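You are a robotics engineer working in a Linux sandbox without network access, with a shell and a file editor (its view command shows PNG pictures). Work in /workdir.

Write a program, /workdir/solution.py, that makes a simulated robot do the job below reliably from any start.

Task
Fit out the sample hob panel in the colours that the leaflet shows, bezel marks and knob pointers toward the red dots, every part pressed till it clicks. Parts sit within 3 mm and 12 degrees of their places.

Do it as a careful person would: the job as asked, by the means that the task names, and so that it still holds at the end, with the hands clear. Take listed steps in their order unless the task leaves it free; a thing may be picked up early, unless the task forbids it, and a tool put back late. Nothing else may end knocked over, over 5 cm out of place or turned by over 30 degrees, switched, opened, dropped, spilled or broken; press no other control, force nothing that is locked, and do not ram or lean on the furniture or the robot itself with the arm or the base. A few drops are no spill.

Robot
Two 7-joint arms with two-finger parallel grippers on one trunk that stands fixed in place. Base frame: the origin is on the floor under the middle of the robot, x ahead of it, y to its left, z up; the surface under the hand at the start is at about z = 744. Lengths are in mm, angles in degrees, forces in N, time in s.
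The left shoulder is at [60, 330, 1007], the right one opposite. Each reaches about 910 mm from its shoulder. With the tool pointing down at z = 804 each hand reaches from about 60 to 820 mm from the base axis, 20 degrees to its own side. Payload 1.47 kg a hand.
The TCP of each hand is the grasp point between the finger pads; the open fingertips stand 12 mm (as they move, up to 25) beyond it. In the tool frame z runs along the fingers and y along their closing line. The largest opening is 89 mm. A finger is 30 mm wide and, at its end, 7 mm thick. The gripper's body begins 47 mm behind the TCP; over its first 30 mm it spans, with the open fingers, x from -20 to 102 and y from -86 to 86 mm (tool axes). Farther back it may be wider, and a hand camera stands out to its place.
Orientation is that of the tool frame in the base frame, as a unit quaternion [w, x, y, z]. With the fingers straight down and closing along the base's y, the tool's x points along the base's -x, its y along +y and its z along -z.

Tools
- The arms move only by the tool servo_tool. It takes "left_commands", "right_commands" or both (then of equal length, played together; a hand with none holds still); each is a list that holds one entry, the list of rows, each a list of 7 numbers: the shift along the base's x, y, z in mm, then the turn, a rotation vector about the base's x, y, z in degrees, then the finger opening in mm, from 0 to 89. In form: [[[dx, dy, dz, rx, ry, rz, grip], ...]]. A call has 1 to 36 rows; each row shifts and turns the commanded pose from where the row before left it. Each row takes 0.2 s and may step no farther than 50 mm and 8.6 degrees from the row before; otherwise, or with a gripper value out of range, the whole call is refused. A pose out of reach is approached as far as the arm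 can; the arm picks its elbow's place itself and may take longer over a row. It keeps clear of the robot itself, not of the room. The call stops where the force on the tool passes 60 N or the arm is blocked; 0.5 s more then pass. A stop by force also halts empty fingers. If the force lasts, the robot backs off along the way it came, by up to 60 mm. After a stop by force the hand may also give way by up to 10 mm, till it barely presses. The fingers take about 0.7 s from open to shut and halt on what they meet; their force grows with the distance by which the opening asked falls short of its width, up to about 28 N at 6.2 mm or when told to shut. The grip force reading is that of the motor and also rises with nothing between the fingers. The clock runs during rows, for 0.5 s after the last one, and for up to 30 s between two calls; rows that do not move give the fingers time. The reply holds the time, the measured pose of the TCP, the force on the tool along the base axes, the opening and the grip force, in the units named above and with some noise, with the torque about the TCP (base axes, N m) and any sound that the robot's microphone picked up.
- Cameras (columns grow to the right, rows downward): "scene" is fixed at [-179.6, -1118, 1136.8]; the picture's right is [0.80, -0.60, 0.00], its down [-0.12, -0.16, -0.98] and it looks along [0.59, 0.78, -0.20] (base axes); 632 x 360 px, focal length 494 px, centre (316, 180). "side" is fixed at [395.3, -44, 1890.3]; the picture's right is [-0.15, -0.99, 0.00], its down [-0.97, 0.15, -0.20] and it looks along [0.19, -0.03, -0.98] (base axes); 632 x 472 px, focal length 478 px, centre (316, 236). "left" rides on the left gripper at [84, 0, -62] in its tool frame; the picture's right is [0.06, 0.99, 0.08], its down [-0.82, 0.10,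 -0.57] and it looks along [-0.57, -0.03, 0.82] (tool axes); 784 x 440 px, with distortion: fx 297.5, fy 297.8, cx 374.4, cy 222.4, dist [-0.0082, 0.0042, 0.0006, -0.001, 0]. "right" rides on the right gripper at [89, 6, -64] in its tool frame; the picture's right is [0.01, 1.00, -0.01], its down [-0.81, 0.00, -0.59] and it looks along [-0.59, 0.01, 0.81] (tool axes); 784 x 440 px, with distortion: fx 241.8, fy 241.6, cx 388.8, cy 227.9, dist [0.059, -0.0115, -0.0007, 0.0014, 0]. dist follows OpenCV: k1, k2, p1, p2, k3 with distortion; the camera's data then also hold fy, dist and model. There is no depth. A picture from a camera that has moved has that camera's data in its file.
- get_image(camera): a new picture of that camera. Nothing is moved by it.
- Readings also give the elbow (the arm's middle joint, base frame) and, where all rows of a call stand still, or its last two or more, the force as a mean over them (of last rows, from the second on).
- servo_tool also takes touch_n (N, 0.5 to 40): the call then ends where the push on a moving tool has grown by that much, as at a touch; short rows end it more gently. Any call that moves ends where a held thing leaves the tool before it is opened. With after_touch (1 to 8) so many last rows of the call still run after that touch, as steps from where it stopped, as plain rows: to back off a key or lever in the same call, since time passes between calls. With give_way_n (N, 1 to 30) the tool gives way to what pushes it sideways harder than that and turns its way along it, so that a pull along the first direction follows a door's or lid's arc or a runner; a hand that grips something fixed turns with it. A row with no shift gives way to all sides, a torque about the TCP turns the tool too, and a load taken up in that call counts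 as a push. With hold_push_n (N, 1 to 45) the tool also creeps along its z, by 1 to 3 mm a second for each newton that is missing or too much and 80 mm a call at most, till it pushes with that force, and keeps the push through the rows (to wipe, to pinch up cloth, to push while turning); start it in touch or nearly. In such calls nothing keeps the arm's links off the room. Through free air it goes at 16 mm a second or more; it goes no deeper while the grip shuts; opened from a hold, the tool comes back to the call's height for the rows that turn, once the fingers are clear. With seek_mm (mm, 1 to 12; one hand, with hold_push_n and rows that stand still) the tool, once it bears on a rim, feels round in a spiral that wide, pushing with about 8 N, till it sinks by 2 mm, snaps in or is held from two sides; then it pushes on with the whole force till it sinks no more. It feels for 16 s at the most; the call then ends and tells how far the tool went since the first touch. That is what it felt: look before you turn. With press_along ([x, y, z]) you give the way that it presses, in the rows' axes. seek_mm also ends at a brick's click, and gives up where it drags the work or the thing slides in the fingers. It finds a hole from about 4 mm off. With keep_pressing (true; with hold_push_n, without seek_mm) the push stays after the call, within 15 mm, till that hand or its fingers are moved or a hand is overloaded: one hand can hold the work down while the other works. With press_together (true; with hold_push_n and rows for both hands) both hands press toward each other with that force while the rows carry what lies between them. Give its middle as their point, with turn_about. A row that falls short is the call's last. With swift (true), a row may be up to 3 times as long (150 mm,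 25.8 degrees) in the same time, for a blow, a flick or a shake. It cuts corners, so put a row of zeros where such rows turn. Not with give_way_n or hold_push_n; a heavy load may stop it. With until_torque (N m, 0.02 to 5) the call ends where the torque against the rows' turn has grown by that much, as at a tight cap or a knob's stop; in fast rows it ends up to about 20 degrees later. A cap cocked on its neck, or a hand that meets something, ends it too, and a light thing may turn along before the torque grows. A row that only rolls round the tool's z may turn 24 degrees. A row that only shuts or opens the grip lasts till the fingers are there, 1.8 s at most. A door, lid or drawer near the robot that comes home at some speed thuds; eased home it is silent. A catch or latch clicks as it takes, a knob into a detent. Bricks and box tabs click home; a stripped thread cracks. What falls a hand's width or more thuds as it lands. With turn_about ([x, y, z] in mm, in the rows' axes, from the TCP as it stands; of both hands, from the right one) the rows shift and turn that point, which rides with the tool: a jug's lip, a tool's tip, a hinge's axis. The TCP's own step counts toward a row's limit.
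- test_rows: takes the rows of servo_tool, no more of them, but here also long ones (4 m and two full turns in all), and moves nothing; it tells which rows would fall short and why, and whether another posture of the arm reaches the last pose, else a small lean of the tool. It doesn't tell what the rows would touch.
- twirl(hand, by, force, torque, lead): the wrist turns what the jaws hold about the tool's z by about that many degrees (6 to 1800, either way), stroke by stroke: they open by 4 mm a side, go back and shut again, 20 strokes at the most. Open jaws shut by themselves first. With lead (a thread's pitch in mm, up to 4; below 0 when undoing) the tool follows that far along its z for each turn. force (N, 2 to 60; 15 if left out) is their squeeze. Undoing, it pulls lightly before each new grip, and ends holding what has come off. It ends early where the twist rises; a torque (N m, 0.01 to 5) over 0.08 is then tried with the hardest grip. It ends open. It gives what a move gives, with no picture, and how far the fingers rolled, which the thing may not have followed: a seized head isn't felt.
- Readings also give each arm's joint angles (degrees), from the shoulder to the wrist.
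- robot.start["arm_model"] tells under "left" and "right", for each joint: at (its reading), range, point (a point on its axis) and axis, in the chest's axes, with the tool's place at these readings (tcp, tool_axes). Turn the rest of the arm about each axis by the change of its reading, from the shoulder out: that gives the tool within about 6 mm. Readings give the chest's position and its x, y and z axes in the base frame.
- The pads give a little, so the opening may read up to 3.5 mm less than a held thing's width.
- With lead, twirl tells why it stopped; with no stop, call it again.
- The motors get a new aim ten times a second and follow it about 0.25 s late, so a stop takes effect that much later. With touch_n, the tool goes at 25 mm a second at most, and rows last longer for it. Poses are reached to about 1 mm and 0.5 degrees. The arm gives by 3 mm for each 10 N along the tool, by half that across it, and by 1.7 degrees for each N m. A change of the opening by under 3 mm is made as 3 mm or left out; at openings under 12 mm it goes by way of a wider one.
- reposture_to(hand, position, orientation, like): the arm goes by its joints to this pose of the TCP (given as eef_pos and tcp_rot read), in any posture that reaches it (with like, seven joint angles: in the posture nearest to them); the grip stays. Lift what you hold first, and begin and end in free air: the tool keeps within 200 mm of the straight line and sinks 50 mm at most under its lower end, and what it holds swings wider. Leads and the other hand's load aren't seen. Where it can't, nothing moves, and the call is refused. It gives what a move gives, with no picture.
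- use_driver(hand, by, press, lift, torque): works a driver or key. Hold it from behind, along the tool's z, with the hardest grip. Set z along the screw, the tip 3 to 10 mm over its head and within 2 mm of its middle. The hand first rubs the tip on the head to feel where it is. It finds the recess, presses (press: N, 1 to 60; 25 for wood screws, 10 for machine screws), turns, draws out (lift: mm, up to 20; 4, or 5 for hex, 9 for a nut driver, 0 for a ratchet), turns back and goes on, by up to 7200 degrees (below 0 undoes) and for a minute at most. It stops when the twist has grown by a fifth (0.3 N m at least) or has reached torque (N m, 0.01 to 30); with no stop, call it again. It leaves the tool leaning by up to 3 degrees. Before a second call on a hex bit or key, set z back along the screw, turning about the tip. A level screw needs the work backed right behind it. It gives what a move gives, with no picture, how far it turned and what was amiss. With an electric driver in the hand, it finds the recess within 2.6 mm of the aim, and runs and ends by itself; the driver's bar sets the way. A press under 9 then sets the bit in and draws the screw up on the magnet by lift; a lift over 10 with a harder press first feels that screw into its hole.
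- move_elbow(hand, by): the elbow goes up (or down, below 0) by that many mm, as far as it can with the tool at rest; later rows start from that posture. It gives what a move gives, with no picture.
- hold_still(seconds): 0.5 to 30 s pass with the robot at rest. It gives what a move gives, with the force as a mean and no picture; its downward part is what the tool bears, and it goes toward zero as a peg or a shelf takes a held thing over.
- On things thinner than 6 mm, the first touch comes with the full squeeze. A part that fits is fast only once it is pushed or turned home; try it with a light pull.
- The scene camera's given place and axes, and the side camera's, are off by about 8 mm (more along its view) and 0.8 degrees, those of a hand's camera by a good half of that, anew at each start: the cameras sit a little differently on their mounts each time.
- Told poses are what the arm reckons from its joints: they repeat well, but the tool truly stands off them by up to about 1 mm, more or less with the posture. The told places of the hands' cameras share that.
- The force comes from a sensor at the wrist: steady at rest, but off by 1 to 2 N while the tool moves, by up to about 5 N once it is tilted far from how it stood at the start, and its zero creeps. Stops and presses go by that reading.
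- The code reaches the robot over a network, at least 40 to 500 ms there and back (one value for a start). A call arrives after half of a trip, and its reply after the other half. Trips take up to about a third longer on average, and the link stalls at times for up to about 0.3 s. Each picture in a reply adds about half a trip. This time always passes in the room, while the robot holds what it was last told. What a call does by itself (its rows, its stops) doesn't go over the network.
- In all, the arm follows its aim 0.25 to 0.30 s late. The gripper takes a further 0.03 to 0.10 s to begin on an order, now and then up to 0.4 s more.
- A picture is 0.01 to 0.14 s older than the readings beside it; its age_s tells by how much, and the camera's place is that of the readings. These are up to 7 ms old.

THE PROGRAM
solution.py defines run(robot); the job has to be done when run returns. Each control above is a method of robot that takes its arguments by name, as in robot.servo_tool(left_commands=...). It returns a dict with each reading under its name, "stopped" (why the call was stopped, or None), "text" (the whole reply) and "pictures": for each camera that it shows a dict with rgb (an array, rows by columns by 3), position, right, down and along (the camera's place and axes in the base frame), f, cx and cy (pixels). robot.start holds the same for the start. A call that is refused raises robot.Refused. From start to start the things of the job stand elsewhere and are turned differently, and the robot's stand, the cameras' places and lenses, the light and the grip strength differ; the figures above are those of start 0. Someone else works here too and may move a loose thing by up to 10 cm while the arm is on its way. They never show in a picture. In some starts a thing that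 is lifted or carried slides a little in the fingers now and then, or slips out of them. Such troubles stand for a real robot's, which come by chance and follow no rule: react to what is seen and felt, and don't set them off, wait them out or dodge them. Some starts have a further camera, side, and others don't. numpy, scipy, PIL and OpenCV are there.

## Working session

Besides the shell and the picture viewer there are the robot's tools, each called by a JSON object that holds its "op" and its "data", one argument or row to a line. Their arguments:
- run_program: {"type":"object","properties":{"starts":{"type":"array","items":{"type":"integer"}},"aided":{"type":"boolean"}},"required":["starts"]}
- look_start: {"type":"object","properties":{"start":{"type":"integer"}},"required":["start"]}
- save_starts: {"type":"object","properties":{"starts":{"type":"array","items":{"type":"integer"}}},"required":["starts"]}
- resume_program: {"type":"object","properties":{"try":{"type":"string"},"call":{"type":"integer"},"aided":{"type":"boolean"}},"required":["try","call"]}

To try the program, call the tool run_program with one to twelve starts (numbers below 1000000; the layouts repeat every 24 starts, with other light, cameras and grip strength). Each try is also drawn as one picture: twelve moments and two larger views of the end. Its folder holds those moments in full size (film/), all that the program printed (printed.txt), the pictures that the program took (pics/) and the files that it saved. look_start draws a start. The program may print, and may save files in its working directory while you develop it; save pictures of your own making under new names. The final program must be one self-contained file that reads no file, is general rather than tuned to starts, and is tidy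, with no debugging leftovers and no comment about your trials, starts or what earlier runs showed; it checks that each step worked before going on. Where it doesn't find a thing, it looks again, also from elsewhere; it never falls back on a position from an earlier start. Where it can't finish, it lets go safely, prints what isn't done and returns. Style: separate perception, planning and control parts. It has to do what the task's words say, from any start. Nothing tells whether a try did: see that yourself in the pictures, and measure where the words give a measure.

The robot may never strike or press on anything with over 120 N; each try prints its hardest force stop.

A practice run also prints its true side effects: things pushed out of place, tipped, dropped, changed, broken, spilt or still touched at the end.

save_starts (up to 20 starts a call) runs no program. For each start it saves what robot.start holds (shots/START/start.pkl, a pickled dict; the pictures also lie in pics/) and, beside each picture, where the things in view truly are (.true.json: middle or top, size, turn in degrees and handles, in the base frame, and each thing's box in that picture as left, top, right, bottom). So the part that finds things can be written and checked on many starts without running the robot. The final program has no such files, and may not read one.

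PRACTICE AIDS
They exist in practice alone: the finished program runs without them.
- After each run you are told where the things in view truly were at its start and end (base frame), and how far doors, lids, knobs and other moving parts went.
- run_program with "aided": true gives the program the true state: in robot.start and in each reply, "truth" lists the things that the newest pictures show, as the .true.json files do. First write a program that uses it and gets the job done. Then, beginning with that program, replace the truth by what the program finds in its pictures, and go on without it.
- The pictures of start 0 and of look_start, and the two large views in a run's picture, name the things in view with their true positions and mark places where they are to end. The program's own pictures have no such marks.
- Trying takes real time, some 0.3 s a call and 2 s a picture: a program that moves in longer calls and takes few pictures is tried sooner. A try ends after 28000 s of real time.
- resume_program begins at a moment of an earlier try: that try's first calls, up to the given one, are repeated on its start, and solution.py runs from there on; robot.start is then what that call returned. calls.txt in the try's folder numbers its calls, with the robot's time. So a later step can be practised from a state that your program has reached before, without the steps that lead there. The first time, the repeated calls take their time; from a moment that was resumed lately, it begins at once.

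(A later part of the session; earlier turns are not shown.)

```bash
cd /workdir; cat src/58_world.py; sed -n 1,230p src/60_plan.py
```

```text
# ---- What is known of the table -------------------------------------------------------


@dataclass(eq=False)
class Seat:
    kind: Kind
    u: float
    colour: str = ""
    under: "Seat" = None  # the seat whose part has to be fitted first
    filled: bool = False
    clicked: bool = False
    troubles: int = 0

    @property
    def name(self):
        place = f" at place {SPINDLE_U.index(self.u) + 1}" if self.u in SPINDLE_U else ""
        return f"{self.colour} {self.kind.name}{place}".strip()


@dataclass
class World:
    panel: Panel
    leaflet: Leaflet
    parts: list = field(default_factory=list)  # the loose ones
    seats: list = field(default_factory=list)
    failed_grasps: list = field(default_factory=list)
    palette: dict = field(default_factory=lambda: {KNOB: dict(KNOB_COLOURS), CAP: dict(CAP_COLOURS)})

    @property
    def scale(self):
        return self.panel.scale

    @property
    def table_z(self):
        return self.panel.table_z

    def seated(self, seat):
        """A seat's part as it is to end."""
        angle = self.panel.yaw if seat.kind.length else self.panel.dots_heading
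        return Part(seat.kind, self.panel.to_base([seat.u, 0.0, seat.kind.seat_height]), seat.colour,
                    angle)

    def loosely_seated(self, part):
        """The part as it would rest in each of the empty seats for its kind."""
        homes = [self.seated(seat) for seat in self.seats if seat.kind is part.kind and not seat.filled]
        return [replace(home, foot=home.foot + CLICK_TRAVEL * UP, colour=part.colour) for home in homes]

    def lies_well(self, part):
        return not part.tilt and part.foot[2] < self.table_z + 1.0

    def parts_for(self, seat):
        return [part for part in self.parts if (part.kind, part.colour) == (seat.kind, seat.colour)]

    def things(self):
        """The loose and the fitted parts."""
        return self.parts + [self.seated(seat) for seat in self.seats if seat.filled]

    def on_table(self, points):
        """Which points lie on the work table, in front of the leaflet or beside it."""
        along, behind, _ = np.moveaxis((points - self.leaflet.foot) @ turn("z", self.leaflet.yaw),
                                       -1, 0)
        beside = np.abs(along) > self.leaflet.width / 2
        return ((behind < np.where(beside, 120.0, 0.0)) & (points[..., 0] > 270.0)
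                & (np.linalg.norm((points - self.panel.middle)[..., :2], axis=-1) < 680.0))

    def solids(self, parts):
        """These parts' convex pieces, each by a few of its points."""
        return [part.middle(self.scale) + piece[::len(piece) // 24 or 1]
                for part in parts for piece in part.shape(self.scale)]

    def fixtures(self):
        """The panel, what is on it and the leaflet, as convex solids that hide the table."""
        fitted = [self.seated(seat) for seat in self.seats if seat.filled]
        return [self.panel.body, self.leaflet.corners, *self.solids(fitted)]

    def lookalikes(self, look):
        """The known things that may have a look, as convex solids; any part can glare."""
        solids = self.solids([part for part in self.things() if part.look == look
                              or (look in ("grey", "ivory") and part in self.parts)])
        return [self.leaflet.corners, *solids, *(self.panel.black_pieces if look == "dim" else [])]

    def clearance(self, points, ignore=None):
        """The distance of each point from the nearest thing on the table."""
        def apart(*gaps):
            gaps = np.array(gaps)
            return np.linalg.norm(np.maximum(gaps, 0.0), axis=0) + np.minimum(gaps.max(axis=0), 0.0)

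        u, v, w = self.panel.from_base(points).T
        distances = [apart(PANEL_U[0] - u, u - PANEL_U[1], np.abs(v) - PANEL_V, w),
                     apart(np.abs(u - TIMER_U) - TIMER_FRAME[0], np.abs(v) - TIMER_FRAME[1],
                           w - TIMER_FRAME[2]),
                     *(apart(np.hypot(u - at, v) - radius, w - top) for at, radius, top in POSTS)]
        for part in self.things():
            if part is not ignore:
                x, y, z = ((points - part.middle(self.scale)) @ part.axes / self.scale).T
                z = z + part.kind.height / 2
                for radius, low, high in part.kind.sections:
                    sides = ([np.abs(x) - part.kind.length / 2, np.abs(y) - radius]
                             if part.kind.length else [np.hypot(x, y) - radius])
                    distances.append(apart(*sides, low - z, z - high))
                if part.kind is KNOB:
                    distances.append(apart(-x, x - KNOB_POINTER[0], np.abs(y) - KNOB_POINTER[1], -z,
                                           z - KNOB.height))
        across, _, out = self.leaflet.from_base(points).T
        return np.minimum(self.scale * np.min(distances, axis=0),
                          apart(np.abs(across) - self.leaflet.width / 2, out) - 5.0)

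    def gap_round(self, part):
        """How far a part is from touching anything but the table."""
        return self.clearance(part.middle(self.scale) + np.vstack(part.shape(self.scale)), part).min()

    def near_panel(self, points, margin):
        """Whether any of the points lies over the panel or within a margin of it."""
        u, v, _ = self.panel.from_base(points).T
        return bool(np.any((u > PANEL_U[0] - margin) & (u < PANEL_U[1] + margin)
                           & (np.abs(v) < PANEL_V + margin)))

    def free_height(self, start, end, radius=60.0):
        """The top of the highest thing near the straight way between two points."""
        way = np.linspace(start, end, 40)
        tops = [self.table_z + self.scale * KNOB.height]
        if self.near_panel(way, radius):
            tops.append(self.panel.origin[2] + self.scale * SPINDLE_HEIGHT)
        for part in self.things():
            if np.linalg.norm((way - part.foot)[:, :2], axis=1).min() < part.kind.radius + radius:
                tops.append(2 * part.middle(self.scale)[2] - part.foot[2])
        return max(tops)

    def observe(self, view):
        """Takes in what a view shows of the upright loose parts, and returns the parts seen."""
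        finder = PartFinder(view, self.scale, self.fixtures())
        seen = finder.find_all(self.table_z, self.on_table, self.palette)
        kept = []
        for old in self.parts:
            rivals = [new for new in seen if overlap(new, old)]
            if rivals and (old.tilt or all(new.name != old.name and new.score < old.score
                                           for new in rivals)):
                seen = [new for new in seen if new not in rivals]
                kept.append(old)
            elif not rivals and not finder.is_bare(old):
                kept.append(old)
        self.parts = kept + seen
        return seen

    def learn_hues(self):
        """Names the yellow and the orange cap by comparing them, and keeps their hues."""
        caps = [part for part in self.parts if part.kind is CAP and part.look == "warm"]
        caps = sorted(sorted(caps, key=lambda cap: -cap.score)[:2], key=lambda cap: wrap(cap.hue))
        if len(caps) == 2 and wrap(caps[1].hue - caps[0].hue) > 15.0:
            for cap, colour in zip(caps, ("orange", "yellow")):
                cap.colour, self.palette[CAP][colour] = colour, cap.hue

    def needed(self, name):
        return sum(not seat.filled and self.seated(seat).name == name for seat in self.seats)

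    def lacks(self, seat):
        return len(self.parts_for(seat)) < self.needed(self.seated(seat).name)

    def take_unaccounted(self, wanted, known):
        """Drops and returns the sightings that may be the wanted part, as no other is missed."""
        def trust(part):
            return any(overlap(part, old) for old in known), part.score

        kept, dropped = [], []
        for part in sorted(self.parts, key=trust, reverse=True):
            room = self.needed(part.name) - sum(other.name == part.name for other in kept)
            if part.name == wanted.name:
                room = (room - 1) * trust(part)[0]
            (kept if room > 0 else dropped).append(part)
        self.parts = kept
        return dropped

    def forget(self, part):
        self.parts = [other for other in self.parts
                      if other is not part and not (overlap(other, part) and other.look == part.look)]

    def add(self, part):
        self.forget(part)
        self.parts.append(part)


# ======================================================================================
# Planning
# ======================================================================================

ARM_REACH = 632.0   # from the shoulder to the wrist, short of the full stretch
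WRIST = (76.0, 247.0)  # how far it stands off the tool's axis and behind the TCP
MAX_ROLL = 150.0    # of the last joint, short of its end
LEANS = (0.0, 15.0, 25.0, 35.0, 45.0, 55.0, 62.0)
CAMERA = np.array([88.0, 0.0, -63.0])  # roughly, in the tool frame


@dataclass
class Stance:
    """A pose of the tool with its closing line level."""

    position: np.ndarray
    yaw: float
    lean: float = 0.0

    @property
    def axes(self):
        return tool_axes(self.yaw, self.lean)

    def shifted(self, shift):
        return Stance(self.position + shift, self.yaw, self.lean)

    def at_height(self, z):
        return Stance(at_height(self.position, z), self.yaw, self.lean)

    def is_like(self, other):
        return (level_distance(self.position, other.position) < 12.0
                and abs(wrap(self.yaw - other.yaw, 180.0)) < 15.0)


@dataclass
class Grasp:
    """How a part is taken: by what width, and with the tool how turned and shifted against it."""

    twist: float
    lean: float
    width: float
    margin: float     # on each side of it while the fingers are open
    tip_height: float  # over its foot
    ahead: float      # of its middle, toward the camera's side

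    def stance(self, part):
        yaw = wrap((part.angle or 0.0) + self.twist)
        edge = -14.0 * np.sign(self.lean)
        lowest = part.foot + self.tip_height * UP + self.ahead * direction(yaw)
        lowest = lowest + edge * (1.0 if part.tipped else 0.2) * direction(yaw)
        return Stance(lowest - tool_axes(yaw, self.lean) @ [edge, 0.0, tip_length(self.width)], yaw,
                      self.lean)

    @property
    def opening(self):
        return self.width + 2 * self.margin


class Load:
    """A part as it sits in a gripper."""

    def __init__(self, part, scale, stance):
        self.part = part
        self.middle = (part.middle(scale) - stance.position) @ stance.axes * [1.0, 0.0, 1.0]
        self.points = np.vstack(part.shape(scale)) @ stance.axes + self.middle
        self.axis = part.axes[:, 2] @ stance.axes
        self.twist = stance.yaw - (part.angle or 0.0)
        if part.kind.length:
            self.twist -= wrap(self.twist, 90.0)

    def hang(self, axes):
        """From the TCP to the part's foot, with the tool turned like this."""
        return at_height(axes @ self.middle, (self.points @ axes[2]).min())

    def tilt(self, lean):
        return math.degrees(math.acos(np.clip(tool_axes(0.0, lean)[2] @ self.axis, -1.0, 1.0)))


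def plan_steps(knob_colours, cap_colours):
    """The seats, grouped in the leaflet's steps."""
    bezels = [Seat(BEZEL, u) for u in SPINDLE_U]
    knobs = [Seat(KNOB, seat.u, colour, seat) for seat, colour in zip(bezels, knob_colours)]
    caps = [Seat(CAP, seat.u, colour, seat) for seat, colour in zip(knobs, cap_colours)]
    return [bezels, knobs, caps, [Seat(KEY, STUD_U), Seat(LENS, TIMER_U)]]


# ---- What the arms reach ---------------------------------------------------------------


def other_hand(hand):
    return "left" if hand == "right" else "right"


def nearest_hands(point):
    return sorted(SIDE, key=lambda hand: level_distance(point, SHOULDER[hand]))


def azimuth(hand, point):
    return heading(np.asarray(point)[:2] - SHOULDER[hand][:2])


def roll_of(hand, stance):
    """The last joint's angle, roughly: zero with the camera on the side away from the shoulder."""
    return wrap(stance.yaw - azimuth(hand, stance.position))


def stretch(hand, stance):
    """How far the wrist stands from the shoulder."""
    along = stance.axes[:, 2]
    flange = stance.position - WRIST[1] * along - SHOULDER[hand]
    ahead = flange @ along
    return math.hypot(ahead, np.linalg.norm(flange - ahead * along) - WRIST[0])


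def in_reach(hand, stance, spare=0.0):
    return (200.0 < stretch(hand, stance) < ARM_REACH - spare
            and abs(roll_of(hand, stance)) <= MAX_ROLL
            and SIDE[hand] * stance.position[1] > -270.0)


def hands_over(point, spare=0.0):
    """The hands that reach a point with the fingers straight down, the nearer one first."""
    return [hand for hand in nearest_hands(point)
            if in_reach(hand, Stance(point + 70.0 * UP, azimuth(hand, point)), spare)]


def gripper_points(hand, stance, gap):
    """Points on the outside of the fingers, the gripper, its camera and the wrist."""
    points = finger_points(gap, 7, (0, 4, 8, 12, 17, 23, 30, 40, 50, 60, 72))
    points.append(box_corners((-25.0, 38.0), (-60.0, 0.0, 60.0), (-47.0,)))
    points.append(box_corners((-40.0, 40.0), (-45.0, 0.0, 45.0), (-80.0, -150.0, -WRIST[1])))
    points.append(box_corners((60.0, 85.0, 112.0), (-35.0, 0.0, 35.0), (-47.0, -110.0)))
    if abs(roll_of(hand, stance)) < 70.0:
        points.append(box_corners((-WRIST[0] - 45.0,), (-45.0, 0.0, 45.0), (-215.0, -280.0)))
    return stance.position + np.concatenate(points) @ stance.axes.T


def parking(hand):
    return Stance(np.array([480.0, 610.0 * SIDE[hand], 940.0]), 0.0)


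def drawn_in(hand, stance):
    """The stance moved to a distance from the shoulder at which it can rise and lean freely."""
    distance = level_distance(stance.position, SHOULDER[hand])
    shift = np.clip(distance, 450.0, 620.0) - distance
    return stance.shifted(shift * direction(azimuth(hand, stance.position)))


def plan_way(world, hand, start, goal, hang):
    """Stances that lead up, over the things on the table and down; the load hangs that far."""
    corners = [start, goal]
    if abs(start.lean - goal.lean) > 12.0 or (goal.lean and abs(wrap(start.yaw - goal.yaw)) > 45.0):
        corners[1:1] = [drawn_in(hand, end) for end in corners if abs(end.lean) > 5.0]
    z = hang + 14.0 + max(world.free_height(a.position, b.position)
                          for a, b in zip(corners, corners[1:]))
    return [corner.at_height(max(z, corner.position[2])) for corner in corners] + [goal]


# ---- Which part goes where, and how it is held ------------------------------------------


def fitting_hands(world, part, seat):
    """The hands that can take a part straight from where it lies to its seat."""
    if not world.lies_well(part):
        return []
    return [hand for hand in hands_over(world.seated(seat).foot) if hand in hands_over(part.foot, 4.0)]


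def choose_task(world, seats, busy_hand):
    """The seat to fill next and the part for it, with the fewest hand-overs and changes of hand."""
    parts = list({part: None for seat in seats for part in world.parts_for(seat)})
    costs = np.full((len(seats), len(parts)), 1e6)
    for (i, seat), (j, part) in itertools.product(enumerate(seats), enumerate(parts)):
        if part in world.parts_for(seat):
            costs[i, j] = (level_distance(part.foot, world.seated(seat).foot) - 5000 * part.score
                           + 1000 * (not fitting_hands(world, part, seat)))
    tasks = [(seats[i], parts[j]) for i, j in zip(*linear_sum_assignment(costs)) if costs[i, j] < 1e6]

    def rank(task):
        seat, part = task
        hands = fitting_hands(world, part, seat) or nearest_hands(part.foot)[:1]
        return seat.troubles // 3, world.lies_well(part), busy_hand not in hands

    return min(tasks, key=rank, default=(seats[0], None))


def seat_yaw(world, hand, seat, twist):
    """The easiest yaw of the tool that has a part, held with this twist, right on its seat."""
    part = world.seated(seat)
    if part.kind.length:
        twists = [twist, twist + 180.0]
    elif part.kind.pointed:
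        twists = [twist]
    else:
        twists = np.array([0.0, 15.0, -15.0, 180.0, 165.0, -165.0]) + 90.0 * (part.kind is KEY)
    ahead = azimuth(hand, part.foot)
    return min((part.angle + twist for twist in twists), key=lambda yaw: abs(wrap(yaw - ahead)))


def grasp_twists(part):
    """The tool's yaws against a part's own angle, each with the width gripped and a cost."""
    kind = part.kind
    for twist in np.arange(-180.0, 180.0, 90.0 if kind.length and not part.tipped else 10.0):
        sideways = abs(wrap(twist, 180.0))
        if part.tipped:
            width = np.ptp(part.shape(1.0) @ direction(part.angle + twist + 90.0))
            steep = math.sin(math.radians(part.tilt))
            yield twist, width, width / 2 + steep * (sideways / 4 + 8.0 * (abs(twist) > 90.0))
        elif kind.length:
            yield twist, kind.length if sideways else kind.width, sideways / 20.0
        elif part.tilt:
            yield twist, kind.foot_width, 0.0
        elif kind is KNOB:
            yield twist, kind.width, min(sideways / 40.0, 1.0) ** 2 + 15.0 * (sideways > 40.0)
        else:
            yield twist, kind.width, 0.0


def tip_heights(part, lean):
    """How high over a part's foot the fingertips may go, the best first, at scale 1."""
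    if part.tipped:
        half = -part.shape(1.0)[..., 2].min()
        return [max(half - depth + 0.24 * min(lean, 0.0), 1.5) for depth in (8.0, 4.0)]
    if part.tilt:
        return [{KNOB: 16.0, KEY: 9.2, CAP: 6.2}.get(part.kind, part.kind.grip_height)]
    return [(4.5 if part.kind is KNOB else 2.0) if lean else part.kind.grip_height]


def grasp_options(world, hand, part, lean, seat, scanty):
    """The grasps in reach at one lean, with costs; scanty ones hold by the fingers' very edges."""
```

```bash
cd /workdir; sed -n 231,410p src/60_plan.py; cat src/70_control.py
```

```text
    heights, aheads = tip_heights(part, lean), [0.0, 6.0, -6.0]
    if scanty:
        top = np.ptp(part.shape(1.0)[..., 2])
        heights.append(top / 2 - 2.0 if part.tipped else max(0.6 * top, top - 7.0, heights[0] + 4.5))
        aheads += [11.0, -11.0]
    skirt = 2.0 * (part.kind is KNOB and not part.tilt) + 3.0 * bool(part.tilt)
    for (twist, width, cost), (rank, height), ahead in itertools.product(
            grasp_twists(part), enumerate(heights), aheads):
        grasp = Grasp(twist, lean, world.scale * width, 6.0 + skirt, world.scale * height, ahead)
        stance = grasp.stance(part)
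        rolls = [roll_of(hand, stance)]
        if seat:
            goal = Stance(world.seated(seat).foot, seat_yaw(world, hand, seat, twist))
            rolls.append(roll_of(hand, goal))
        if (abs(rolls[-1]) > MAX_ROLL or (seat and cost > 10.0) or (lean > 0 and ahead > 0)
                or not in_reach(hand, stance) or not in_reach(hand, stance.shifted(60.0 * UP))):
            continue
        cost += sum((roll / 110.0) ** 4 for roll in rolls) + abs(rolls[0] - rolls[-1]) / 300.0
        cost += abs(ahead - 6.0 * (part.tipped and part.tilt > 50.0 and abs(twist) < 90.0)) / 2.5
        cost += 3.0 * rank + 6.0 * sum(stance.is_like(other) for other in world.failed_grasps)
        yield cost, grasp
        yield cost + 2.5, replace(grasp, margin=2.5 if scanty else 3.5 + skirt / 2)


def plan_grasp(world, hand, part, present_yaw, seat=None):
    """The best clear grasp: upright and fit for the seat, or without one, leaning if need be."""
    leans = (-15.0, *LEANS) if 75.0 < part.tilt < 130.0 else LEANS
    rounds = [(1.0, 0.0)] if seat else itertools.product((1.0, 0.3, -1.5), leans)
    for least_room, lean in rounds:
        best_cost, best = math.inf, None
        for cost, grasp in sorted(grasp_options(world, hand, part, lean, seat, least_room < 1.0),
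                                  key=lambda option: option[0]):
            cost += min(abs(wrap(grasp.stance(part).yaw - present_yaw)), 30.0) / 30.0
            if cost < best_cost:
                room = grasp_room(world, hand, part, grasp)
                cost += 16.0 / max(room - least_room + 1.0, 1e-6)
                if room > least_room and cost < best_cost:
                    best_cost, best = cost, grasp
        if best:
            return best
    return None


def grasp_room(world, hand, part, grasp, ignore=None):
    """How near the gripper comes to anything else while it closes on a part."""
    stance = grasp.stance(part)
    points = np.vstack([gripper_points(hand, stance, gap) for gap in (grasp.opening, grasp.width)])
    return world.clearance(points, ignore or part).min() if points[:, 2].min() > world.table_z else -9.0


def plan_set_down(world, hand, load, stance, takers):
    """A stance that sets a load, as upright as it will go, where one of the takers can pick it."""
    lean = min((stance.lean, *LEANS), key=lambda lean: round(load.tilt(lean) / 4))
    if load.tilt(lean) > 50.0:
        lean = stance.lean
    spots = world.panel.to_base(level_grid(np.arange(-200.0, 500.0, 15.0),
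                                           np.arange(-170.0, 171.0, 10.0), -PANEL_HEIGHT))
    spots = spots[world.on_table(spots)]
    room = np.minimum(world.clearance(spots) - world.scale * load.part.kind.radius, 45.0)
    way = np.linalg.norm(spots - at_height(stance.position, world.table_z), axis=1)
    rolls = sorted((-110.0, -75.0, -40.0, 0.0, 40.0, 75.0, 110.0),
                   key=lambda roll: abs(roll - roll_of(hand, stance)))
    if 50.0 < load.tilt(lean) < 130.0:
        rolls.sort(key=lambda roll: abs(wrap(roll - load.twist)))
    elif lean - stance.lean > 35.0:
        rolls = [roll for roll in rolls if abs(roll) > 70.0]
    for index in np.argsort(way / 25.0 - room):
        spot = spots[index]
        if room[index] < 12.0 or not set(takers) & set(hands_over(spot, 25.0)):
            continue
        for roll in rolls:
            yaw = azimuth(hand, spot) + roll
            down = Stance(spot - load.hang(tool_axes(yaw, lean)), yaw, lean)
            tip = 15.0 * abs(down.axes[2, 0]) - tip_length(load.part.kind.width) * down.axes[2, 2]
            down = down.at_height(max(down.position[2], world.table_z + tip))
            points = gripper_points(hand, down, 2 * load.part.kind.radius + 14)
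            if (in_reach(hand, down, 15.0) and world.clearance(points).min() > 6.0
                    and points[:, 2].min() > world.table_z - 1.0):
                return down
    raise Trouble("there is no free spot on the table")


def press_yaw(hand, part, yaw):
    """The yaw nearest to this one at which shut fingers keep off a knob's pointer."""
    if part.kind is not KNOB:
        return yaw
    ahead = azimuth(hand, part.foot)
    return min((part.angle + 75.0, part.angle - 75.0),
               key=lambda option: abs(wrap(option - ahead) - 0.7 * wrap(yaw - ahead)))


def beside_seat(world, hand, start, over):
    """The stance from which a load crosses onto the panel by the shortest way, if it is one."""
    u, v, _ = world.panel.from_base(start.position) - world.panel.from_base(over.position)
    aside = math.copysign(world.scale * (PANEL_V + 45.0), v) * direction(world.panel.dots_heading)
    worth_it = abs(u) > 0.6 * abs(v) and abs(v) > PANEL_V
    return [over.shifted(aside)] if worth_it and in_reach(hand, over.shifted(aside), 8.0) else []


def meeting_stance(world, hand):
    """Where a hand points level at the other one, to pass a part to it or take one."""
    return Stance(np.array([470.0, 40.0 * SIDE[hand], world.table_z + 190.0]), -90.0 * SIDE[hand], 90.0)


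# ---- Where to look from ------------------------------------------------------------------


def survey_stances(hand, again=False):
    """Stances from which a hand's camera takes in its half of the table."""
    side = SIDE[hand]
    if again:
        return [Stance(np.array([x, side * y, 990.0]), 0.0, 20.0)
                for x, y in ((430.0, 520.0), (430.0, 130.0), (650.0, 130.0), (650.0, 520.0))]
    return [Stance(np.array([560.0, side * y, 1020.0]), -90.0 * side, 15.0)
            for y in (470.0, 260.0, 50.0)]


def calibration_stances(hand, panel, rise=0.0):
    """Stances over the spindles that differ in roll, height and lean."""
    over = panel.to_base([105.0, 0.0, rise])
    ahead = azimuth(hand, over)
    over = over - max(level_distance(over, SHOULDER[hand]) - 650.0, 0.0) * direction(ahead)
    side = SIDE[hand]
    return [Stance(over + 210.0 * UP - 30.0 * direction(ahead), ahead - 50.0 * side, 25.0),
            Stance(over + 105.0 * UP, ahead - 120.0 * side),
            Stance(over + 150.0 * UP, ahead - 40.0 * side),
            Stance(over + 100.0 * UP - 30.0 * direction(ahead), ahead + 20.0 * side, 30.0),
            Stance(over + 90.0 * UP, ahead + 50.0 * side),
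            Stance(over + 120.0 * UP, ahead + 120.0 * side)]


def hover_stance(world, hand, above, gap):
    """From over a grasp, drawn back so that the fingers don't hide the part, and clear of things."""
    back = above.shifted(-20.0 * direction(above.yaw))
    hover = back if not above.lean and in_reach(hand, back) else above
    while min(world.clearance(gripper_points(hand, end.at_height(hover.position[2]), gap)).min()
              for end in (hover, above)) < 10.0:
        hover = hover.shifted(8.0 * UP)
    return hover


def aimed_stances(world, hand, point, distance, leans):
    """Free stances with a point in plain sight of the camera, each with its line of sight."""
    floor = world.free_height(point, point, 130.0) + 15.0
    for yaw, lean, slant in itertools.product(range(-180, 180, 15), leans, (18, 26, 34)):
        axes = tool_axes(yaw, lean)
        sight = axes @ [-math.sin(math.radians(slant)), 0.0, math.cos(math.radians(slant))]
        stance = Stance(point - distance * sight - axes @ CAMERA, yaw, lean)
        if in_reach(hand, stance, 8.0) and stretch(hand, stance) > 260.0:
            points = gripper_points(hand, stance, OPEN)
            if points[:, 2].min() > floor and world.clearance(points).min() > 18.0:
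                yield stance, sight


def reading_stances(world):
    """Hands and stances that show the leaflet's chart, the clearest first."""
    options = []
    for hand, distance in itertools.product(SIDE, (150.0, 175.0, 210.0, 260.0)):
        aimed = [(-sight @ world.leaflet.axes[:, 2] / distance - abs(stance.lean) * 2e-5, hand, stance)
                 for stance, sight in aimed_stances(world, hand, world.leaflet.chart, distance,
                                                    (-30, -15, 0, 35, 50))]
        options += sorted(aimed, key=lambda option: -option[0])[:1]
    return [option[1:] for option in sorted(options, key=lambda option: -option[0])]


def viewing_stances(world, hand, point, distance):
    """Up to three stances that show a point from sides as different as can be."""
    options = [(stance, sight)
               for stance, sight in aimed_stances(world, hand, point, distance, (0, 20, 45))
               if sight[2] < -0.75]
    chosen = [max(options, key=lambda option: option[1][2])] if options else []
    for _ in range(2 * len(chosen)):
        chosen.append(min(options, key=lambda option: option[0].lean / 300.0
                          + max(option[1] @ sight for _, sight in chosen)))
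    return sorted((stance for stance, _ in chosen), key=lambda stance: roll_of(hand, stance))


# ======================================================================================
# Control
# ======================================================================================

JOINT_STIFFNESS = 1000.0 * np.array([1400.0, 1400.0, 930.0, 930.0, 930.0, 750.0, 750.0])  # N mm/rad
TOOL_GIVE = np.diag([0.15, 0.15, 0.3])  # mm/N with the fingers straight down
ROW_TURN = 8.3
ROWS_A_CALL = 36


class Arm:
    """One arm with its gripper and camera. It keeps track of the pose last commanded."""

    def __init__(self, robot, hand):
        self.robot, self.hand = robot, hand
        self.model = robot.start["arm_model"][hand]
        self.mount_error, self.tint = np.zeros(6), None
        self.load, self.sounds = None, []
        self._read(robot.start)
        view = View(robot.start["pictures"][hand], hand, self.gap)
        self.tool_in_camera = (self.position - view.position) @ view.axes, view.axes.T @ self.axes
        self.aim, self.aim_axes = self.position, self.axes
        self.grip = min(self.gap, OPEN)

    def _read(self, reply):
        self.position = np.array(reply[f"{self.hand}_eef_pos"], float)
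        self.axes = Rotation.from_quat(np.roll(reply[f"{self.hand}_tcp_rot"], -1)).as_matrix()
        self.force = np.array(reply[f"{self.hand}_contact_force"], float)
        self.gap = float(reply[f"{self.hand}_finger_gap"])
        self.joints = np.array(reply[f"{self.hand}_joint angles"], float)
        self._listen(reply)

    def _listen(self, reply):
        self.sounds += [line for line in reply["text"].splitlines() if line.startswith("heard")]

    def heard_click(self):
        return any("snap" in sound or "click" in sound for sound in self.sounds)

    @staticmethod
    def _stance(position, axes):
        return Stance(position, wrap(heading(axes[:, 1]) + 90.0), heading([-axes[2, 2], axes[2, 0]]))

    @property
    def stance(self):
        return self._stance(self.position, self.axes)

    def look(self):
        """A picture of the hand's camera, once the arm has come to rest."""
        time.sleep(0.25)
        reply = self.robot.get_image(camera=self.hand)
        self._listen(reply)
        view = View(reply["pictures"][self.hand], self.hand, self.gap, *self.tool_in_camera)
        return view.corrected(self.mount_error, self.tint)

    def play(self, steps, **options):
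        """Runs rows of shifts and turns, and returns why they were stopped, if they were."""
        rows = [[*map(float, step), float(self.grip)] for step in steps]
        try:
            reply = self.robot.servo_tool(**{f"{self.hand}_commands": [rows]}, **options)
        except self.robot.Refused as refusal:
            raise Trouble(f"a move was refused: {refusal}") from refusal
        self._read(reply)
        stopped = reply["stopped"] or ""
        shift = np.sum(rows, axis=0)[:3]
        self.aim = self.aim + shift
        for row in rows:
            self.aim_axes = turn_by(row[3:6]) @ self.aim_axes
        if "on the row's line" in stopped:
            self.aim = self.aim + shift * (shift @ (self.position - self.aim)) / (shift @ shift)
        elif stopped or "hold_push_n" in options or "out of reach" in reply["text"]:
            self.aim, self.aim_axes = self.position, self.axes
        if self.load and self.gap < 5.0:
            name, self.load = self.load.part.name, None
            raise Trouble(f"the {name} has slipped out of the fingers")
        return stopped

    def _steps_to(self, goal, pace):
        """Rows to a stance, which roll the last joint the way round that its range allows."""
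        start = self._stance(self.aim, self.aim_axes)
        joint = SIDE[self.hand] * self.joints[6]
        rolls = joint + wrap(roll_of(self.hand, start) - joint), roll_of(self.hand, goal)
        for count in itertools.count(int(np.linalg.norm(goal.position - self.aim) / pace) + 1):
            places = np.linspace(self.aim, goal.position, count + 1)
            turns = zip(places, np.linspace(*rolls, count + 1),
                        np.linspace(start.lean, goal.lean, count + 1))
            axes = [tool_axes(azimuth(self.hand, place) + roll, lean) for place, roll, lean in turns]
            axes[0] = self.aim_axes
            turns = np.array([turn_between(a, b) for a, b in zip(axes, axes[1:])])
            if np.linalg.norm(turns[1:], axis=1).max(initial=0.0) < ROW_TURN and (
                    count > 1 or np.linalg.norm(turns[0]) < ROW_TURN):
                break
        steps = np.hstack([np.diff(places, axis=0), turns])
        pieces = int(np.linalg.norm(turns[0]) / ROW_TURN) + 1
        return np.vstack([np.tile(steps[0] / pieces, (pieces, 1)), steps[1:]])

    def is_at(self, goal, mm, degrees):
        return (np.linalg.norm(goal.position - self.position) < mm
                and np.linalg.norm(turn_between(self.axes, goal.axes)) < degrees)

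    def move(self, goal, pace=45.0):
        """Goes straight to a stance through free air."""
        for tolerance in (4.5, 7.0):
            steps = self._steps_to(goal, pace)
            for first in range(0, len(steps), ROWS_A_CALL):
                stopped = self.play(steps[first:first + ROWS_A_CALL])
                if stopped:
                    raise Trouble(f"the {self.hand} hand was {stopped}")
            if self.is_at(goal, tolerance, 3.0):
                return
            self.aim, self.aim_axes = self.position, self.axes
        raise Trouble(f"the {self.hand} hand does not reach {np.round(goal.position)}")

    def follow(self, way):
        for stance in way:
            if not self.is_at(stance, 3.0, 1.5):
                self.move(stance)

    def move_exactly(self, goal):
        """Goes to a stance close by, allowing for how far the arm now stands off its aim."""
        self.move(goal.shifted(np.clip(self.aim - self.position, -2.0, 2.0)), pace=15.0)

    @property
    def wound_up(self):
        """Whether the elbow has crept far to one side, as it does over many moves."""
        return abs(self.joints[2]) > 45.0

    def reposture(self, goal):
        """Goes by the joints to a stance in free air, with the elbow up."""
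        side = SIDE[self.hand]
        like = [-side * azimuth(self.hand, goal.position), 30.0, 0.0, 90.0, 0.0, 60.0,
                float(side * roll_of(self.hand, goal))]
        orientation = np.roll(Rotation.from_matrix(goal.axes).as_quat(), 1)
        try:
            self._read(self.robot.reposture_to(hand=self.hand, position=goal.position.tolist(),
                                               orientation=orientation.tolist(), like=like))
            self.aim, self.aim_axes = self.position, self.axes
        except self.robot.Refused:
            self.move(goal)

    def shift(self, shift, pace=15.0, **options):
        count = min(int(np.linalg.norm(shift) / pace) + 1, ROWS_A_CALL)
        return self.play([[*(np.asarray(shift) / count), 0.0, 0.0, 0.0]] * count, **options)

    def rotate(self, vector):
        count = int(np.linalg.norm(vector) / ROW_TURN) + 1
        if self.play([[0.0, 0.0, 0.0, *(np.asarray(vector) / count)]] * count):
            raise Trouble(f"the {self.hand} hand can't turn")

        self.grip = float(np.clip(opening, 0.0, OPEN))
        self.play([np.zeros(6)])

    def release(self, by):
        self.load = None
        self.set_grip(self.gap + by)

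    def is_held_sideways(self):
        """Whether the load is stopped both ways along the closing line, as it is in its seat."""
        zero = self.force
        for way in (self.axes[:, 1], -self.axes[:, 1]):
            self.play([[*(3.5 * way), 0.0, 0.0, 0.0], np.zeros(6)])
            push = (zero - self.force) @ way
            self.play([[*(-3.5 * way), 0.0, 0.0, 0.0]])
            if push < 1.8:
                return False
        return True

    def feel_down(self, depth, force=2.5, pace=1.5):
        """Lowers the tool until it touches something; tells whether it did."""
        return bool(self.shift(-depth * UP, pace, touch_n=force))

    def seek(self, radius, force):
        """Lets the held part feel for its seat in a spiral and sink into it."""
        return self.play([np.zeros(6)] * 3, hold_push_n=force, seek_mm=radius)

    def _jacobian(self):
        """How the tool shifts and turns with each joint."""
        rotation, offset, axes, points = np.eye(3), np.zeros(3), [], []
        for axis, point, angle in zip(self.model["axis"], self.model["point"],
                                      self.joints - self.model["at"]):
            axes.append(rotation @ axis)
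            points.append(rotation @ point + offset)
            joint = turn_by(axes[-1] * angle)
            rotation, offset = joint @ rotation, joint @ (offset - points[-1]) + points[-1]
        tcp = rotation @ self.model["tcp"] + offset
        return np.vstack([np.cross(axes, tcp - np.array(points)).T, np.transpose(axes)])

    def change_load(self, change):
        """Changes the force on a tool that bears on something, aiming off by the arm's give."""
        jacobian = self._jacobian()
        give = jacobian @ (jacobian[:3].T @ change / JOINT_STIFFNESS)
        step = -np.concatenate([give[:3] + TOOL_GIVE @ change, np.degrees(give[3:])])
        count = int(np.linalg.norm(step[:3]) / 2.5) + 1
        return self.play([step / count] * count + [np.zeros(6)])

    def press_until_click(self, forces):
        """From a light touch, pushes straight down in steps until it clicks, then eases off."""
        zero = self.force
        for force in forces:
            stopped = self.change_load(force * UP - (self.force - zero))
            if stopped or self.heard_click():
                break
        self.change_load(zero - self.force)
```

```bash
cd /workdir; cat src/80_job.py
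```

```text
# ======================================================================================
# The job
# ======================================================================================

PRESS_FORCES = (10.0, 18.0, 26.0, 34.0, 42.0, 48.0, 53.0)
MAX_TROUBLES = 10  # with one seat, before it is given up
MAX_MARK_ERROR = 5.0


class Job:
    def __init__(self, robot):
        self.arms = {hand: Arm(robot, hand) for hand in SIDE}
        self.arm = None    # the one at work; the other is parked
        self.world = None
        self.part = None   # the one being handled

    # ---- Moving about ----

    def use(self, hand):
        """Makes a hand the working one, with the other one out of its way."""
        self.park(self.arms[other_hand(hand)])
        self.arm = self.arms[hand]
        if self.world and self.arm.wound_up and not self.arm.load:
            high = drawn_in(hand, self.arm.stance).at_height(self.world.table_z + 170.0)
            self.travel(high)
            self.arm.reposture(high)

    def park(self, arm):
        goal = parking(arm.hand)
        if not arm.is_at(goal, 20.0, 10.0):
            if self.world:
                self.travel(goal, arm)
            if arm.wound_up or not self.world:
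                arm.reposture(goal)

    def travel(self, goal, arm=None):
        arm = arm or self.arm
        hang = 30.0
        if arm.load:
            hang = max(hang, *(-arm.load.hang(end.axes)[2] for end in (arm, goal)))
        hang += max(abs(goal.lean), abs(arm.stance.lean)) / 4
        if level_distance(arm.position, goal.position) < 25.0 and arm.is_at(goal, 300.0, 25.0):
            arm.follow([goal])
        else:
            arm.follow(plan_way(self.world, arm.hand, arm.stance, goal, hang))

    def tour(self, hand, stances):
        """Pictures from stances that all lie high over the table."""
        self.use(hand)
        self.arm.grip = OPEN
        views = []
        for stance in stances:
            if self.world:
                self.travel(stance)
            else:
                self.arm.move(stance)
            views.append(self.arm.look())
        return views

    def look_at(self, point, distance):
        """Pictures of a point from several sides."""
        hand = nearest_hands(point)[0]
        stances = viewing_stances(self.world, hand, point, distance)
        return self.tour(hand, stances[::-1 if roll_of(hand, self.arms[hand].stance) > 0 else 1])

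    def look_over_table(self, again):
        return [view for hand in SIDE for view in self.tour(hand, survey_stances(hand, again))]

    # ---- Getting to know the table ----

    def survey(self):
        """Finds the panel, the leaflet and the parts, and calibrates the cameras."""
        for arm in self.arms.values():
            self.park(arm)
        views = self.look_over_table(False)
        panel = find_panel(views)
        if not (panel and find_leaflet(views, panel)):
            views += self.look_over_table(True)
            panel = find_panel(views)
        if not panel:
            raise Trouble("the panel can't be found")
        panel = self.calibrate_cameras(views, panel)
        views = [view.corrected(self.arms[view.hand].mount_error, self.arms[view.hand].tint)
                 for view in views]
        leaflet = find_leaflet(views, panel) or find_leaflet(self.look_over_table(True), panel)
        if not leaflet:
            raise Trouble("the leaflet can't be found")
        note("leaflet", leaflet)
        self.world = World(panel, leaflet)
        for view in views:
            self.world.observe(view)
        self.world.learn_hues()

    def calibrate_cameras(self, far_views, panel):
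        views = []
        for rise in (0.0, 40.0, 15.0):
            for hand in reversed(SIDE):
                views += self.tour(hand, calibration_stances(hand, panel, rise))
            panel, errors, counts, miss = calibrate(far_views + views, panel)
            note("cal", panel, errors, counts, miss)
            if min(counts.values()) >= 24 and miss < 0.6:
                break
        else:
            raise Trouble("the panel's marks can't be made out")
        for hand, arm in self.arms.items():
            arm.mount_error = errors[hand]
            arm.tint = plate_tint([view.corrected(errors[hand]) for view in views
                                   if view.hand == hand], panel)
        return panel

    def read_leaflet(self):
        """The steps of the job, with the colours that the leaflet's chart shows."""
        misfits, leads = 0.0, [0.0]
        for hand, stance in reading_stances(self.world):
            chart = find_chart(self.tour(hand, [stance])[0], self.world.leaflet)
            self.arm.move(drawn_in(hand, stance.shifted(60.0 * self.world.leaflet.axes[:, 2])))
            if chart is not None:
                misfits = misfits + chart_misfits(chart)
                colours, leads = zip(*map(best_order, misfits, (KNOB_COLOURS, CAP_COLOURS)))
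                note("read", hand, stance, colours, leads)
                if min(leads) > 0.25:
                    break
        if min(leads) < 0.05:
            raise Trouble("the leaflet can't be read")
        return plan_steps(*colours)

    def inspect(self, wanted, place):
        """Looks closely at what lies at a place; tells whether it is the wanted part."""
        note("inspect", wanted.name, place)
        views = self.look_at(place, 175.0) or self.look_at(place, 260.0)
        finder = StrayFinder(views, self.world, wanted)
        for nearer in finder.places(place, 50.0)[:1] if views else []:
            part = finder.pose(nearer)
            note("pose", part)
            if part.score > 0.35:
                self.world.add(replace(part, inspected=True))
                return True
        return False

    def search(self, seat, near=None, may_be_tipped=False):
        """Looks for a seat's part: round the place where it was lost, then all over the table."""
        world, wanted = self.world, self.world.seated(seat)
        known = list(world.parts)
        looks = [functools.partial(self.look_over_table, again) for again in (True, False)]
        if near is not None:
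            looks.insert(0, functools.partial(self.look_at, at_height(near, world.table_z), 290.0))
        for look in looks:
            views = look()
            for view in views:
                world.observe(view)
            found = world.take_unaccounted(wanted, known)
            upright = [part for part in found if part.name == wanted.name and part.score > 0.62
                       and not (part.kind.pointed and part.angle is None)]
            if upright and not may_be_tipped:
                world.add(max(upright, key=lambda part: part.score))
                return
            centre = world.panel.middle if near is None else near
            places = StrayFinder(views, world, wanted).places(centre, 900.0)
            if any(self.inspect(wanted, place) for place in places[:4]):
                return
        seat.troubles += MAX_TROUBLES // 2

    # ---- Taking a part and putting it down ----

    def approach(self, seat=None):
        """Hovers by the part until a close look confirms it; returns a grasp, if there is one."""
        world, arm = self.world, self.arm
        for _ in range(5):
            before = self.part
            grasp = plan_grasp(world, arm.hand, before, arm.stance.yaw, seat)
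            if grasp is None:
                return None
            hover = grasp.stance(before).at_height(max(before.middle(world.scale)[2] + 64.0,
                                                       world.table_z + 72.0))
            arm.grip = min(grasp.opening + 10.0, OPEN)
            if not world.lies_well(before) or (before.inspected and not seat):
                self.travel(hover)
                return grasp
            self.travel(hover_stance(world, arm.hand, hover, arm.grip))
            seen = [part for part in world.observe(arm.look())
                    if part.name == before.name and overlap(part, before)]
            if not seen or (before.kind.pointed and seen[0].angle is None):
                if before.inspected:
                    world.add(before)
                    return None
                if seen:
                    raise Trouble(f"the {before.name} shows no mark")
                raise Gone(f"the {before.name} is not where it was")
            self.part = seen[0]
            turned = wrap(grasp.stance(self.part).yaw - hover.yaw)
            if abs(turned) < 12.0 and grasp_room(world, arm.hand, self.part, grasp) > min(
                    grasp_room(world, arm.hand, before, grasp, self.part) - 1.0, 1.0):
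                return grasp
        raise Trouble(f"the {self.part.name} can't be made out")

    def pick(self, grasp):
        world, arm, part = self.world, self.arm, self.part
        stance = grasp.stance(part)
        depth = 2 * (part.middle(world.scale) - part.foot)[2] - grasp.tip_height + 4.0
        world.failed_grasps.append(stance)
        arm.grip = grasp.opening
        arm.move(stance.at_height(arm.position[2]))
        arm.move_exactly(stance.shifted(depth * UP))
        arm.feel_down(arm.position[2] - stance.position[2], force=5.0, pace=3.0)
        if arm.position[2] > stance.position[2] + np.clip(depth - 8.5, 1.5, 6.0):
            raise Trouble(f"the fingers met something by the {part.name}")
        arm.set_grip(0.0)
        if arm.gap < 5.0:
            raise Gone(f"the {part.name} is not between the fingers")
        if abs(arm.gap - grasp.width) > (10.0 if stance.lean or part.tipped else 2.0):
            raise Trouble(f"the fingers closed to {arm.gap} mm on the {part.name}")
        world.failed_grasps.pop()
        world.forget(part)
        arm.load = Load(part, world.scale, arm.stance)

    def put_down(self, takers):
        """Sets the load on a free spot of the table, and returns it as it should stand there."""
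        world, arm, load = self.world, self.arm, self.arm.load
        down = plan_set_down(world, arm.hand, load, arm.stance, takers)
        self.travel(down.shifted(45.0 * UP))
        arm.move(down.shifted(10.0 * UP))
        arm.feel_down(18.0)
        foot = at_height(arm.position + load.hang(arm.axes), world.table_z)
        arm.release(max(2 * world.scale * load.part.kind.radius - arm.gap, 0.0) + 12.0)
        arm.move(down.shifted(50.0 * UP))
        angle = None if load.part.angle is None else down.yaw - load.twist
        return replace(load.part, foot=foot, angle=angle)

    def pass_over(self):
        """Passes an upturned load to the other hand, which takes it by its top."""
        world, giver, taker = self.world, self.arm, self.arms[other_hand(self.arm.hand)]
        load, kind = giver.load, giver.load.part.kind
        for arm in (giver, taker):
            meeting = meeting_stance(world, arm.hand)
            self.travel(drawn_in(arm.hand, arm.stance).at_height(meeting.position[2]), arm)
            arm.grip = 0.0
            arm.move(meeting)
        taker.rotate([0.0, 90.0, 0.0])
        ahead, back = taker.axes[:, 2], taker.position
        try:
            top = giver.position + giver.axes @ [load.middle[0], 0.0, load.points[:, 2].max()]
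            for _ in range(2):
                taker.shift(top - (tip_length(0.0) + 9.0) * ahead - taker.position)
            if not taker.shift(14.0 * ahead, 1.0, touch_n=2.0):
                raise Trouble(f"the {taker.hand} hand does not find the {load.part.name}")
            width = world.scale * kind.width
            grip_at = taker.position + ahead * (tip_length(0.0) - tip_length(width)
                                                + world.scale * kind.top_grip)
            taker.shift(-4.0 * ahead)
            for short in (0.0, 0.8, 1.6):
                taker.set_grip(max(width + 12.0, 38.0))
                for _ in range(2):
                    taker.shift(grip_at - short * ahead - taker.position, 3.0)
                taker.set_grip(0.0)
                if -3.0 < taker.gap - width < (0.9 if width < 30.0 else 5.0):
                    break
            else:
                taker.set_grip(max(width + 12.0, 38.0))
                raise Trouble(f"the {taker.hand} hand gets no hold on the {load.part.name}")
            giver.release(16.0)
            hang = tip_length(width) + world.scale * (kind.height - kind.top_grip)
            upright = replace(load.part, foot=-hang * UP, angle=load.twist + 90.0, tilt=0.0)
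            taker.load = Load(upright, world.scale, Stance(np.zeros(3), 0.0))
        finally:
            taker.shift(back - taker.position)
            taker.rotate([0.0, -90.0, 0.0])
        self.use(taker.hand)

    def bring_near(self, seat):
        """Moves the part to where it can be taken for its seat, and rights it on the way."""
        grasp = None
        for hand in nearest_hands(self.part.foot):
            if not grasp and plan_grasp(self.world, hand, self.part, 0.0):
                self.use(hand)
                grasp = self.approach()
        if not grasp:
            raise Trouble(f"the {self.part.name} can't be gripped")
        lay_well = self.world.lies_well(self.part) and not self.part.inspected
        self.pick(grasp)
        if self.part.tilt == 180.0 and not grasp.lean:
            self.pass_over()
        self.part = self.put_down(hands_over(self.world.seated(seat).foot))
        if lay_well:
            self.world.add(self.part)
        elif not self.inspect(self.part, self.part.foot + 10.0 * UP):
            raise Trouble(f"the {self.part.name} has rolled away")

    # ---- Fitting a part ----

    def insert(self, seat):
        """Lets the load into its seat and leaves it there."""
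        world, arm = self.world, self.arm
        yaw = seat_yaw(world, arm.hand, seat, arm.load.twist)
        hang = arm.load.hang(tool_axes(yaw))
        home = Stance(world.seated(seat).foot - hang, yaw)
        over = home.at_height(world.free_height(home.position, home.position) + max(-hang[2], 30) + 14)
        for stance in beside_seat(world, arm.hand, arm.stance, over) + [over]:
            self.travel(stance)
        lead_in = world.scale * seat.kind.lead_in
        arm.sounds.clear()
        arm.move_exactly(home.shifted((lead_in + 7.0) * UP))
        arm.feel_down(lead_in + 10.0, force=2.0)
        for radius in (3.0, 5.0, 7.0, None):
            proud = arm.position[2] - home.position[2]
            note("proud", arm.position - home.position)
            on_rim = radius == 3.0 and proud > lead_in - 2.5
            if proud < 2.6 or arm.heard_click() or (not on_rim and arm.is_held_sideways()):
                break
            if radius is None:
                raise Trouble(f"the {seat.name} does not go in")
            arm.seek(radius, 4.5)
        arm.release(8.0)
        seat.filled = True

    def align(self, seat):
        """Checks that a part's mark points to its red dot, and turns it there if it doesn't."""
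        world, arm = self.world, self.arm
        part = world.seated(seat)
        part.foot = part.foot + CLICK_TRAVEL * UP
        width = world.scale * part.kind.width
        grasp = Grasp(0.0, 0.0, width, 4.0, world.scale * part.kind.grip_height, 0.0)
        above = grasp.stance(part).shifted((world.scale * part.kind.height + 24.0) * UP)
        for tries_left in (2, 1, 0):
            arm.move(replace(above, yaw=arm.stance.yaw))
            if part.kind is KNOB:
                arm.follow([replace(above, yaw=part.angle + np.clip(wrap(arm.stance.yaw - part.angle),
                                                                    -40.0, 40.0))])
            angle = PartFinder(arm.look(), world.scale).mark_angle(part)
            if angle is None:
                raise Trouble(f"the {seat.name} shows no mark")
            error = wrap(angle - part.angle)
            note("mark error", error)
            if abs(error) <= MAX_MARK_ERROR or arm.heard_click():
                return
            if not tries_left or abs(error) > 50.0:
                raise Trouble(f"the {seat.name} points {abs(error):.0f} degrees off")
            twist = error / 2 if part.kind is KNOB else arm.stance.yaw - part.angle
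            grip = replace(grasp, twist=twist).stance(part)
            arm.grip = grasp.opening
            arm.move(replace(above, yaw=grip.yaw))
            arm.move_exactly(grip)
            arm.set_grip(0.0)
            arm.rotate([0.0, 0.0, -error])
            arm.release(8.0)

    def press(self, seat):
        """Presses a part that rests in its seat until it clicks."""
        world, arm = self.world, self.arm
        part, gap = world.seated(seat), world.scale * seat.kind.press_gap
        top = Stance(part.foot + (world.scale * part.kind.height + tip_length(gap)) * UP,
                     arm.stance.yaw)
        for _ in range(2):
            if arm.position[2] < top.position[2] + 15.0:
                arm.move(top.shifted(18.0 * UP))
            if arm.heard_click():
                return
            top.yaw = press_yaw(arm.hand, part, top.yaw)
            arm.grip = gap
            arm.move(top.shifted(16.0 * UP))
            arm.move_exactly(top.shifted(10.0 * UP))
            arm.feel_down(13.0)
            proud = arm.position[2] - top.position[2]
            note("top", arm.position - top.position)
            if not -1.5 < proud < max(world.scale * seat.kind.lead_in - 1.5, 3.5):
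                raise Trouble(f"the {seat.name} stands {proud:.1f} mm proud")
            arm.press_until_click(PRESS_FORCES)
            note("top after", arm.position - top.position)
        arm.move(top.shifted(18.0 * UP))
        if not arm.heard_click():
            raise Trouble(f"the {seat.name} does not click")

    def advance(self, seat):
        """Fits the part in its seat, or brings it a step nearer to that."""
        hands = fitting_hands(self.world, self.part, seat)
        for hand in sorted(hands, key=lambda hand: hand != self.arm.hand):
            if plan_grasp(self.world, hand, self.part, 0.0, seat):
                self.use(hand)
                grasp = self.approach(seat)
                if grasp:
                    self.pick(grasp)
                    self.insert(seat)
                    if seat.kind.pointed:
                        self.align(seat)
                    self.press(seat)
                    seat.clicked = True
                    return
        seat.troubles += 1
        self.bring_near(seat)

    # ---- When something goes wrong ----

    def empty_hands(self):
        """Puts down what a hand holds, opens the fingers and draws them up."""
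        for arm in sorted(self.arms.values(), key=lambda arm: not arm.load):
            if arm.load:
                self.use(arm.hand)
                try:
                    self.put_down(SIDE)
                except Trouble:
                    if arm.load:
                        arm.feel_down(arm.position[2] - self.world.table_z, pace=4.0)
                        arm.release(12.0)
            if arm is self.arm:
                if 5.0 < arm.gap and arm.grip < arm.gap - 3.0:
                    arm.release(8.0)
                arm.shift(max(self.world.table_z + 115.0 - arm.position[2], 1.0) * UP)

    def recover(self, seat, trouble):
        """Gets back to a state from which the seat can be tried again."""
        world = self.world
        seat.troubles += 1
        self.empty_hands()
        seat.filled = False
        if self.part:
            world.forget(self.part)
            if world.lacks(seat):
                self.search(seat, self.arm.position, not isinstance(trouble, Gone))

    # ---- The whole of it ----

    def do_step(self, step):
        while seats := [seat for seat in step if not seat.clicked and seat.troubles < MAX_TROUBLES
                        and (seat.under is None or seat.under.clicked)]:
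            seat, self.part = choose_task(self.world, seats, self.arm.hand)
            note("===", seat.name, self.part)
            try:
                try:
                    if self.part:
                        self.advance(seat)
                    else:
                        self.search(seat)
                except Trouble as trouble:
                    print(f"Trying again: {trouble}.")
                    note("TROUBLE", trouble)
                    self.recover(seat, trouble)
            except Trouble as trouble:
                print(f"While recovering: {trouble}.")
                note("TROUBLE2", trouble)

    def work(self):
        self.survey()
        steps = self.read_leaflet()
        self.world.seats = [seat for step in steps for seat in step]
        for step in steps:
            self.do_step(step)

    def finish(self):
        """Clears the hands, and tells what isn't done."""
        seats = self.world.seats if self.world else []
        undone = [seat.name for seat in seats if not seat.clicked] if seats else ["everything"]
        print(f"Not done: {', '.join(undone)}." if undone else "All parts have clicked home.")
        if self.world:
            self.empty_hands()
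        for arm in self.arms.values():
            self.park(arm)


def run(robot):
    job = Job(robot)
    for stage in (job.work, job.finish):
        try:
            stage()
        except (Trouble, robot.Refused) as trouble:
            print(f"Stopped: {trouble}.")
```

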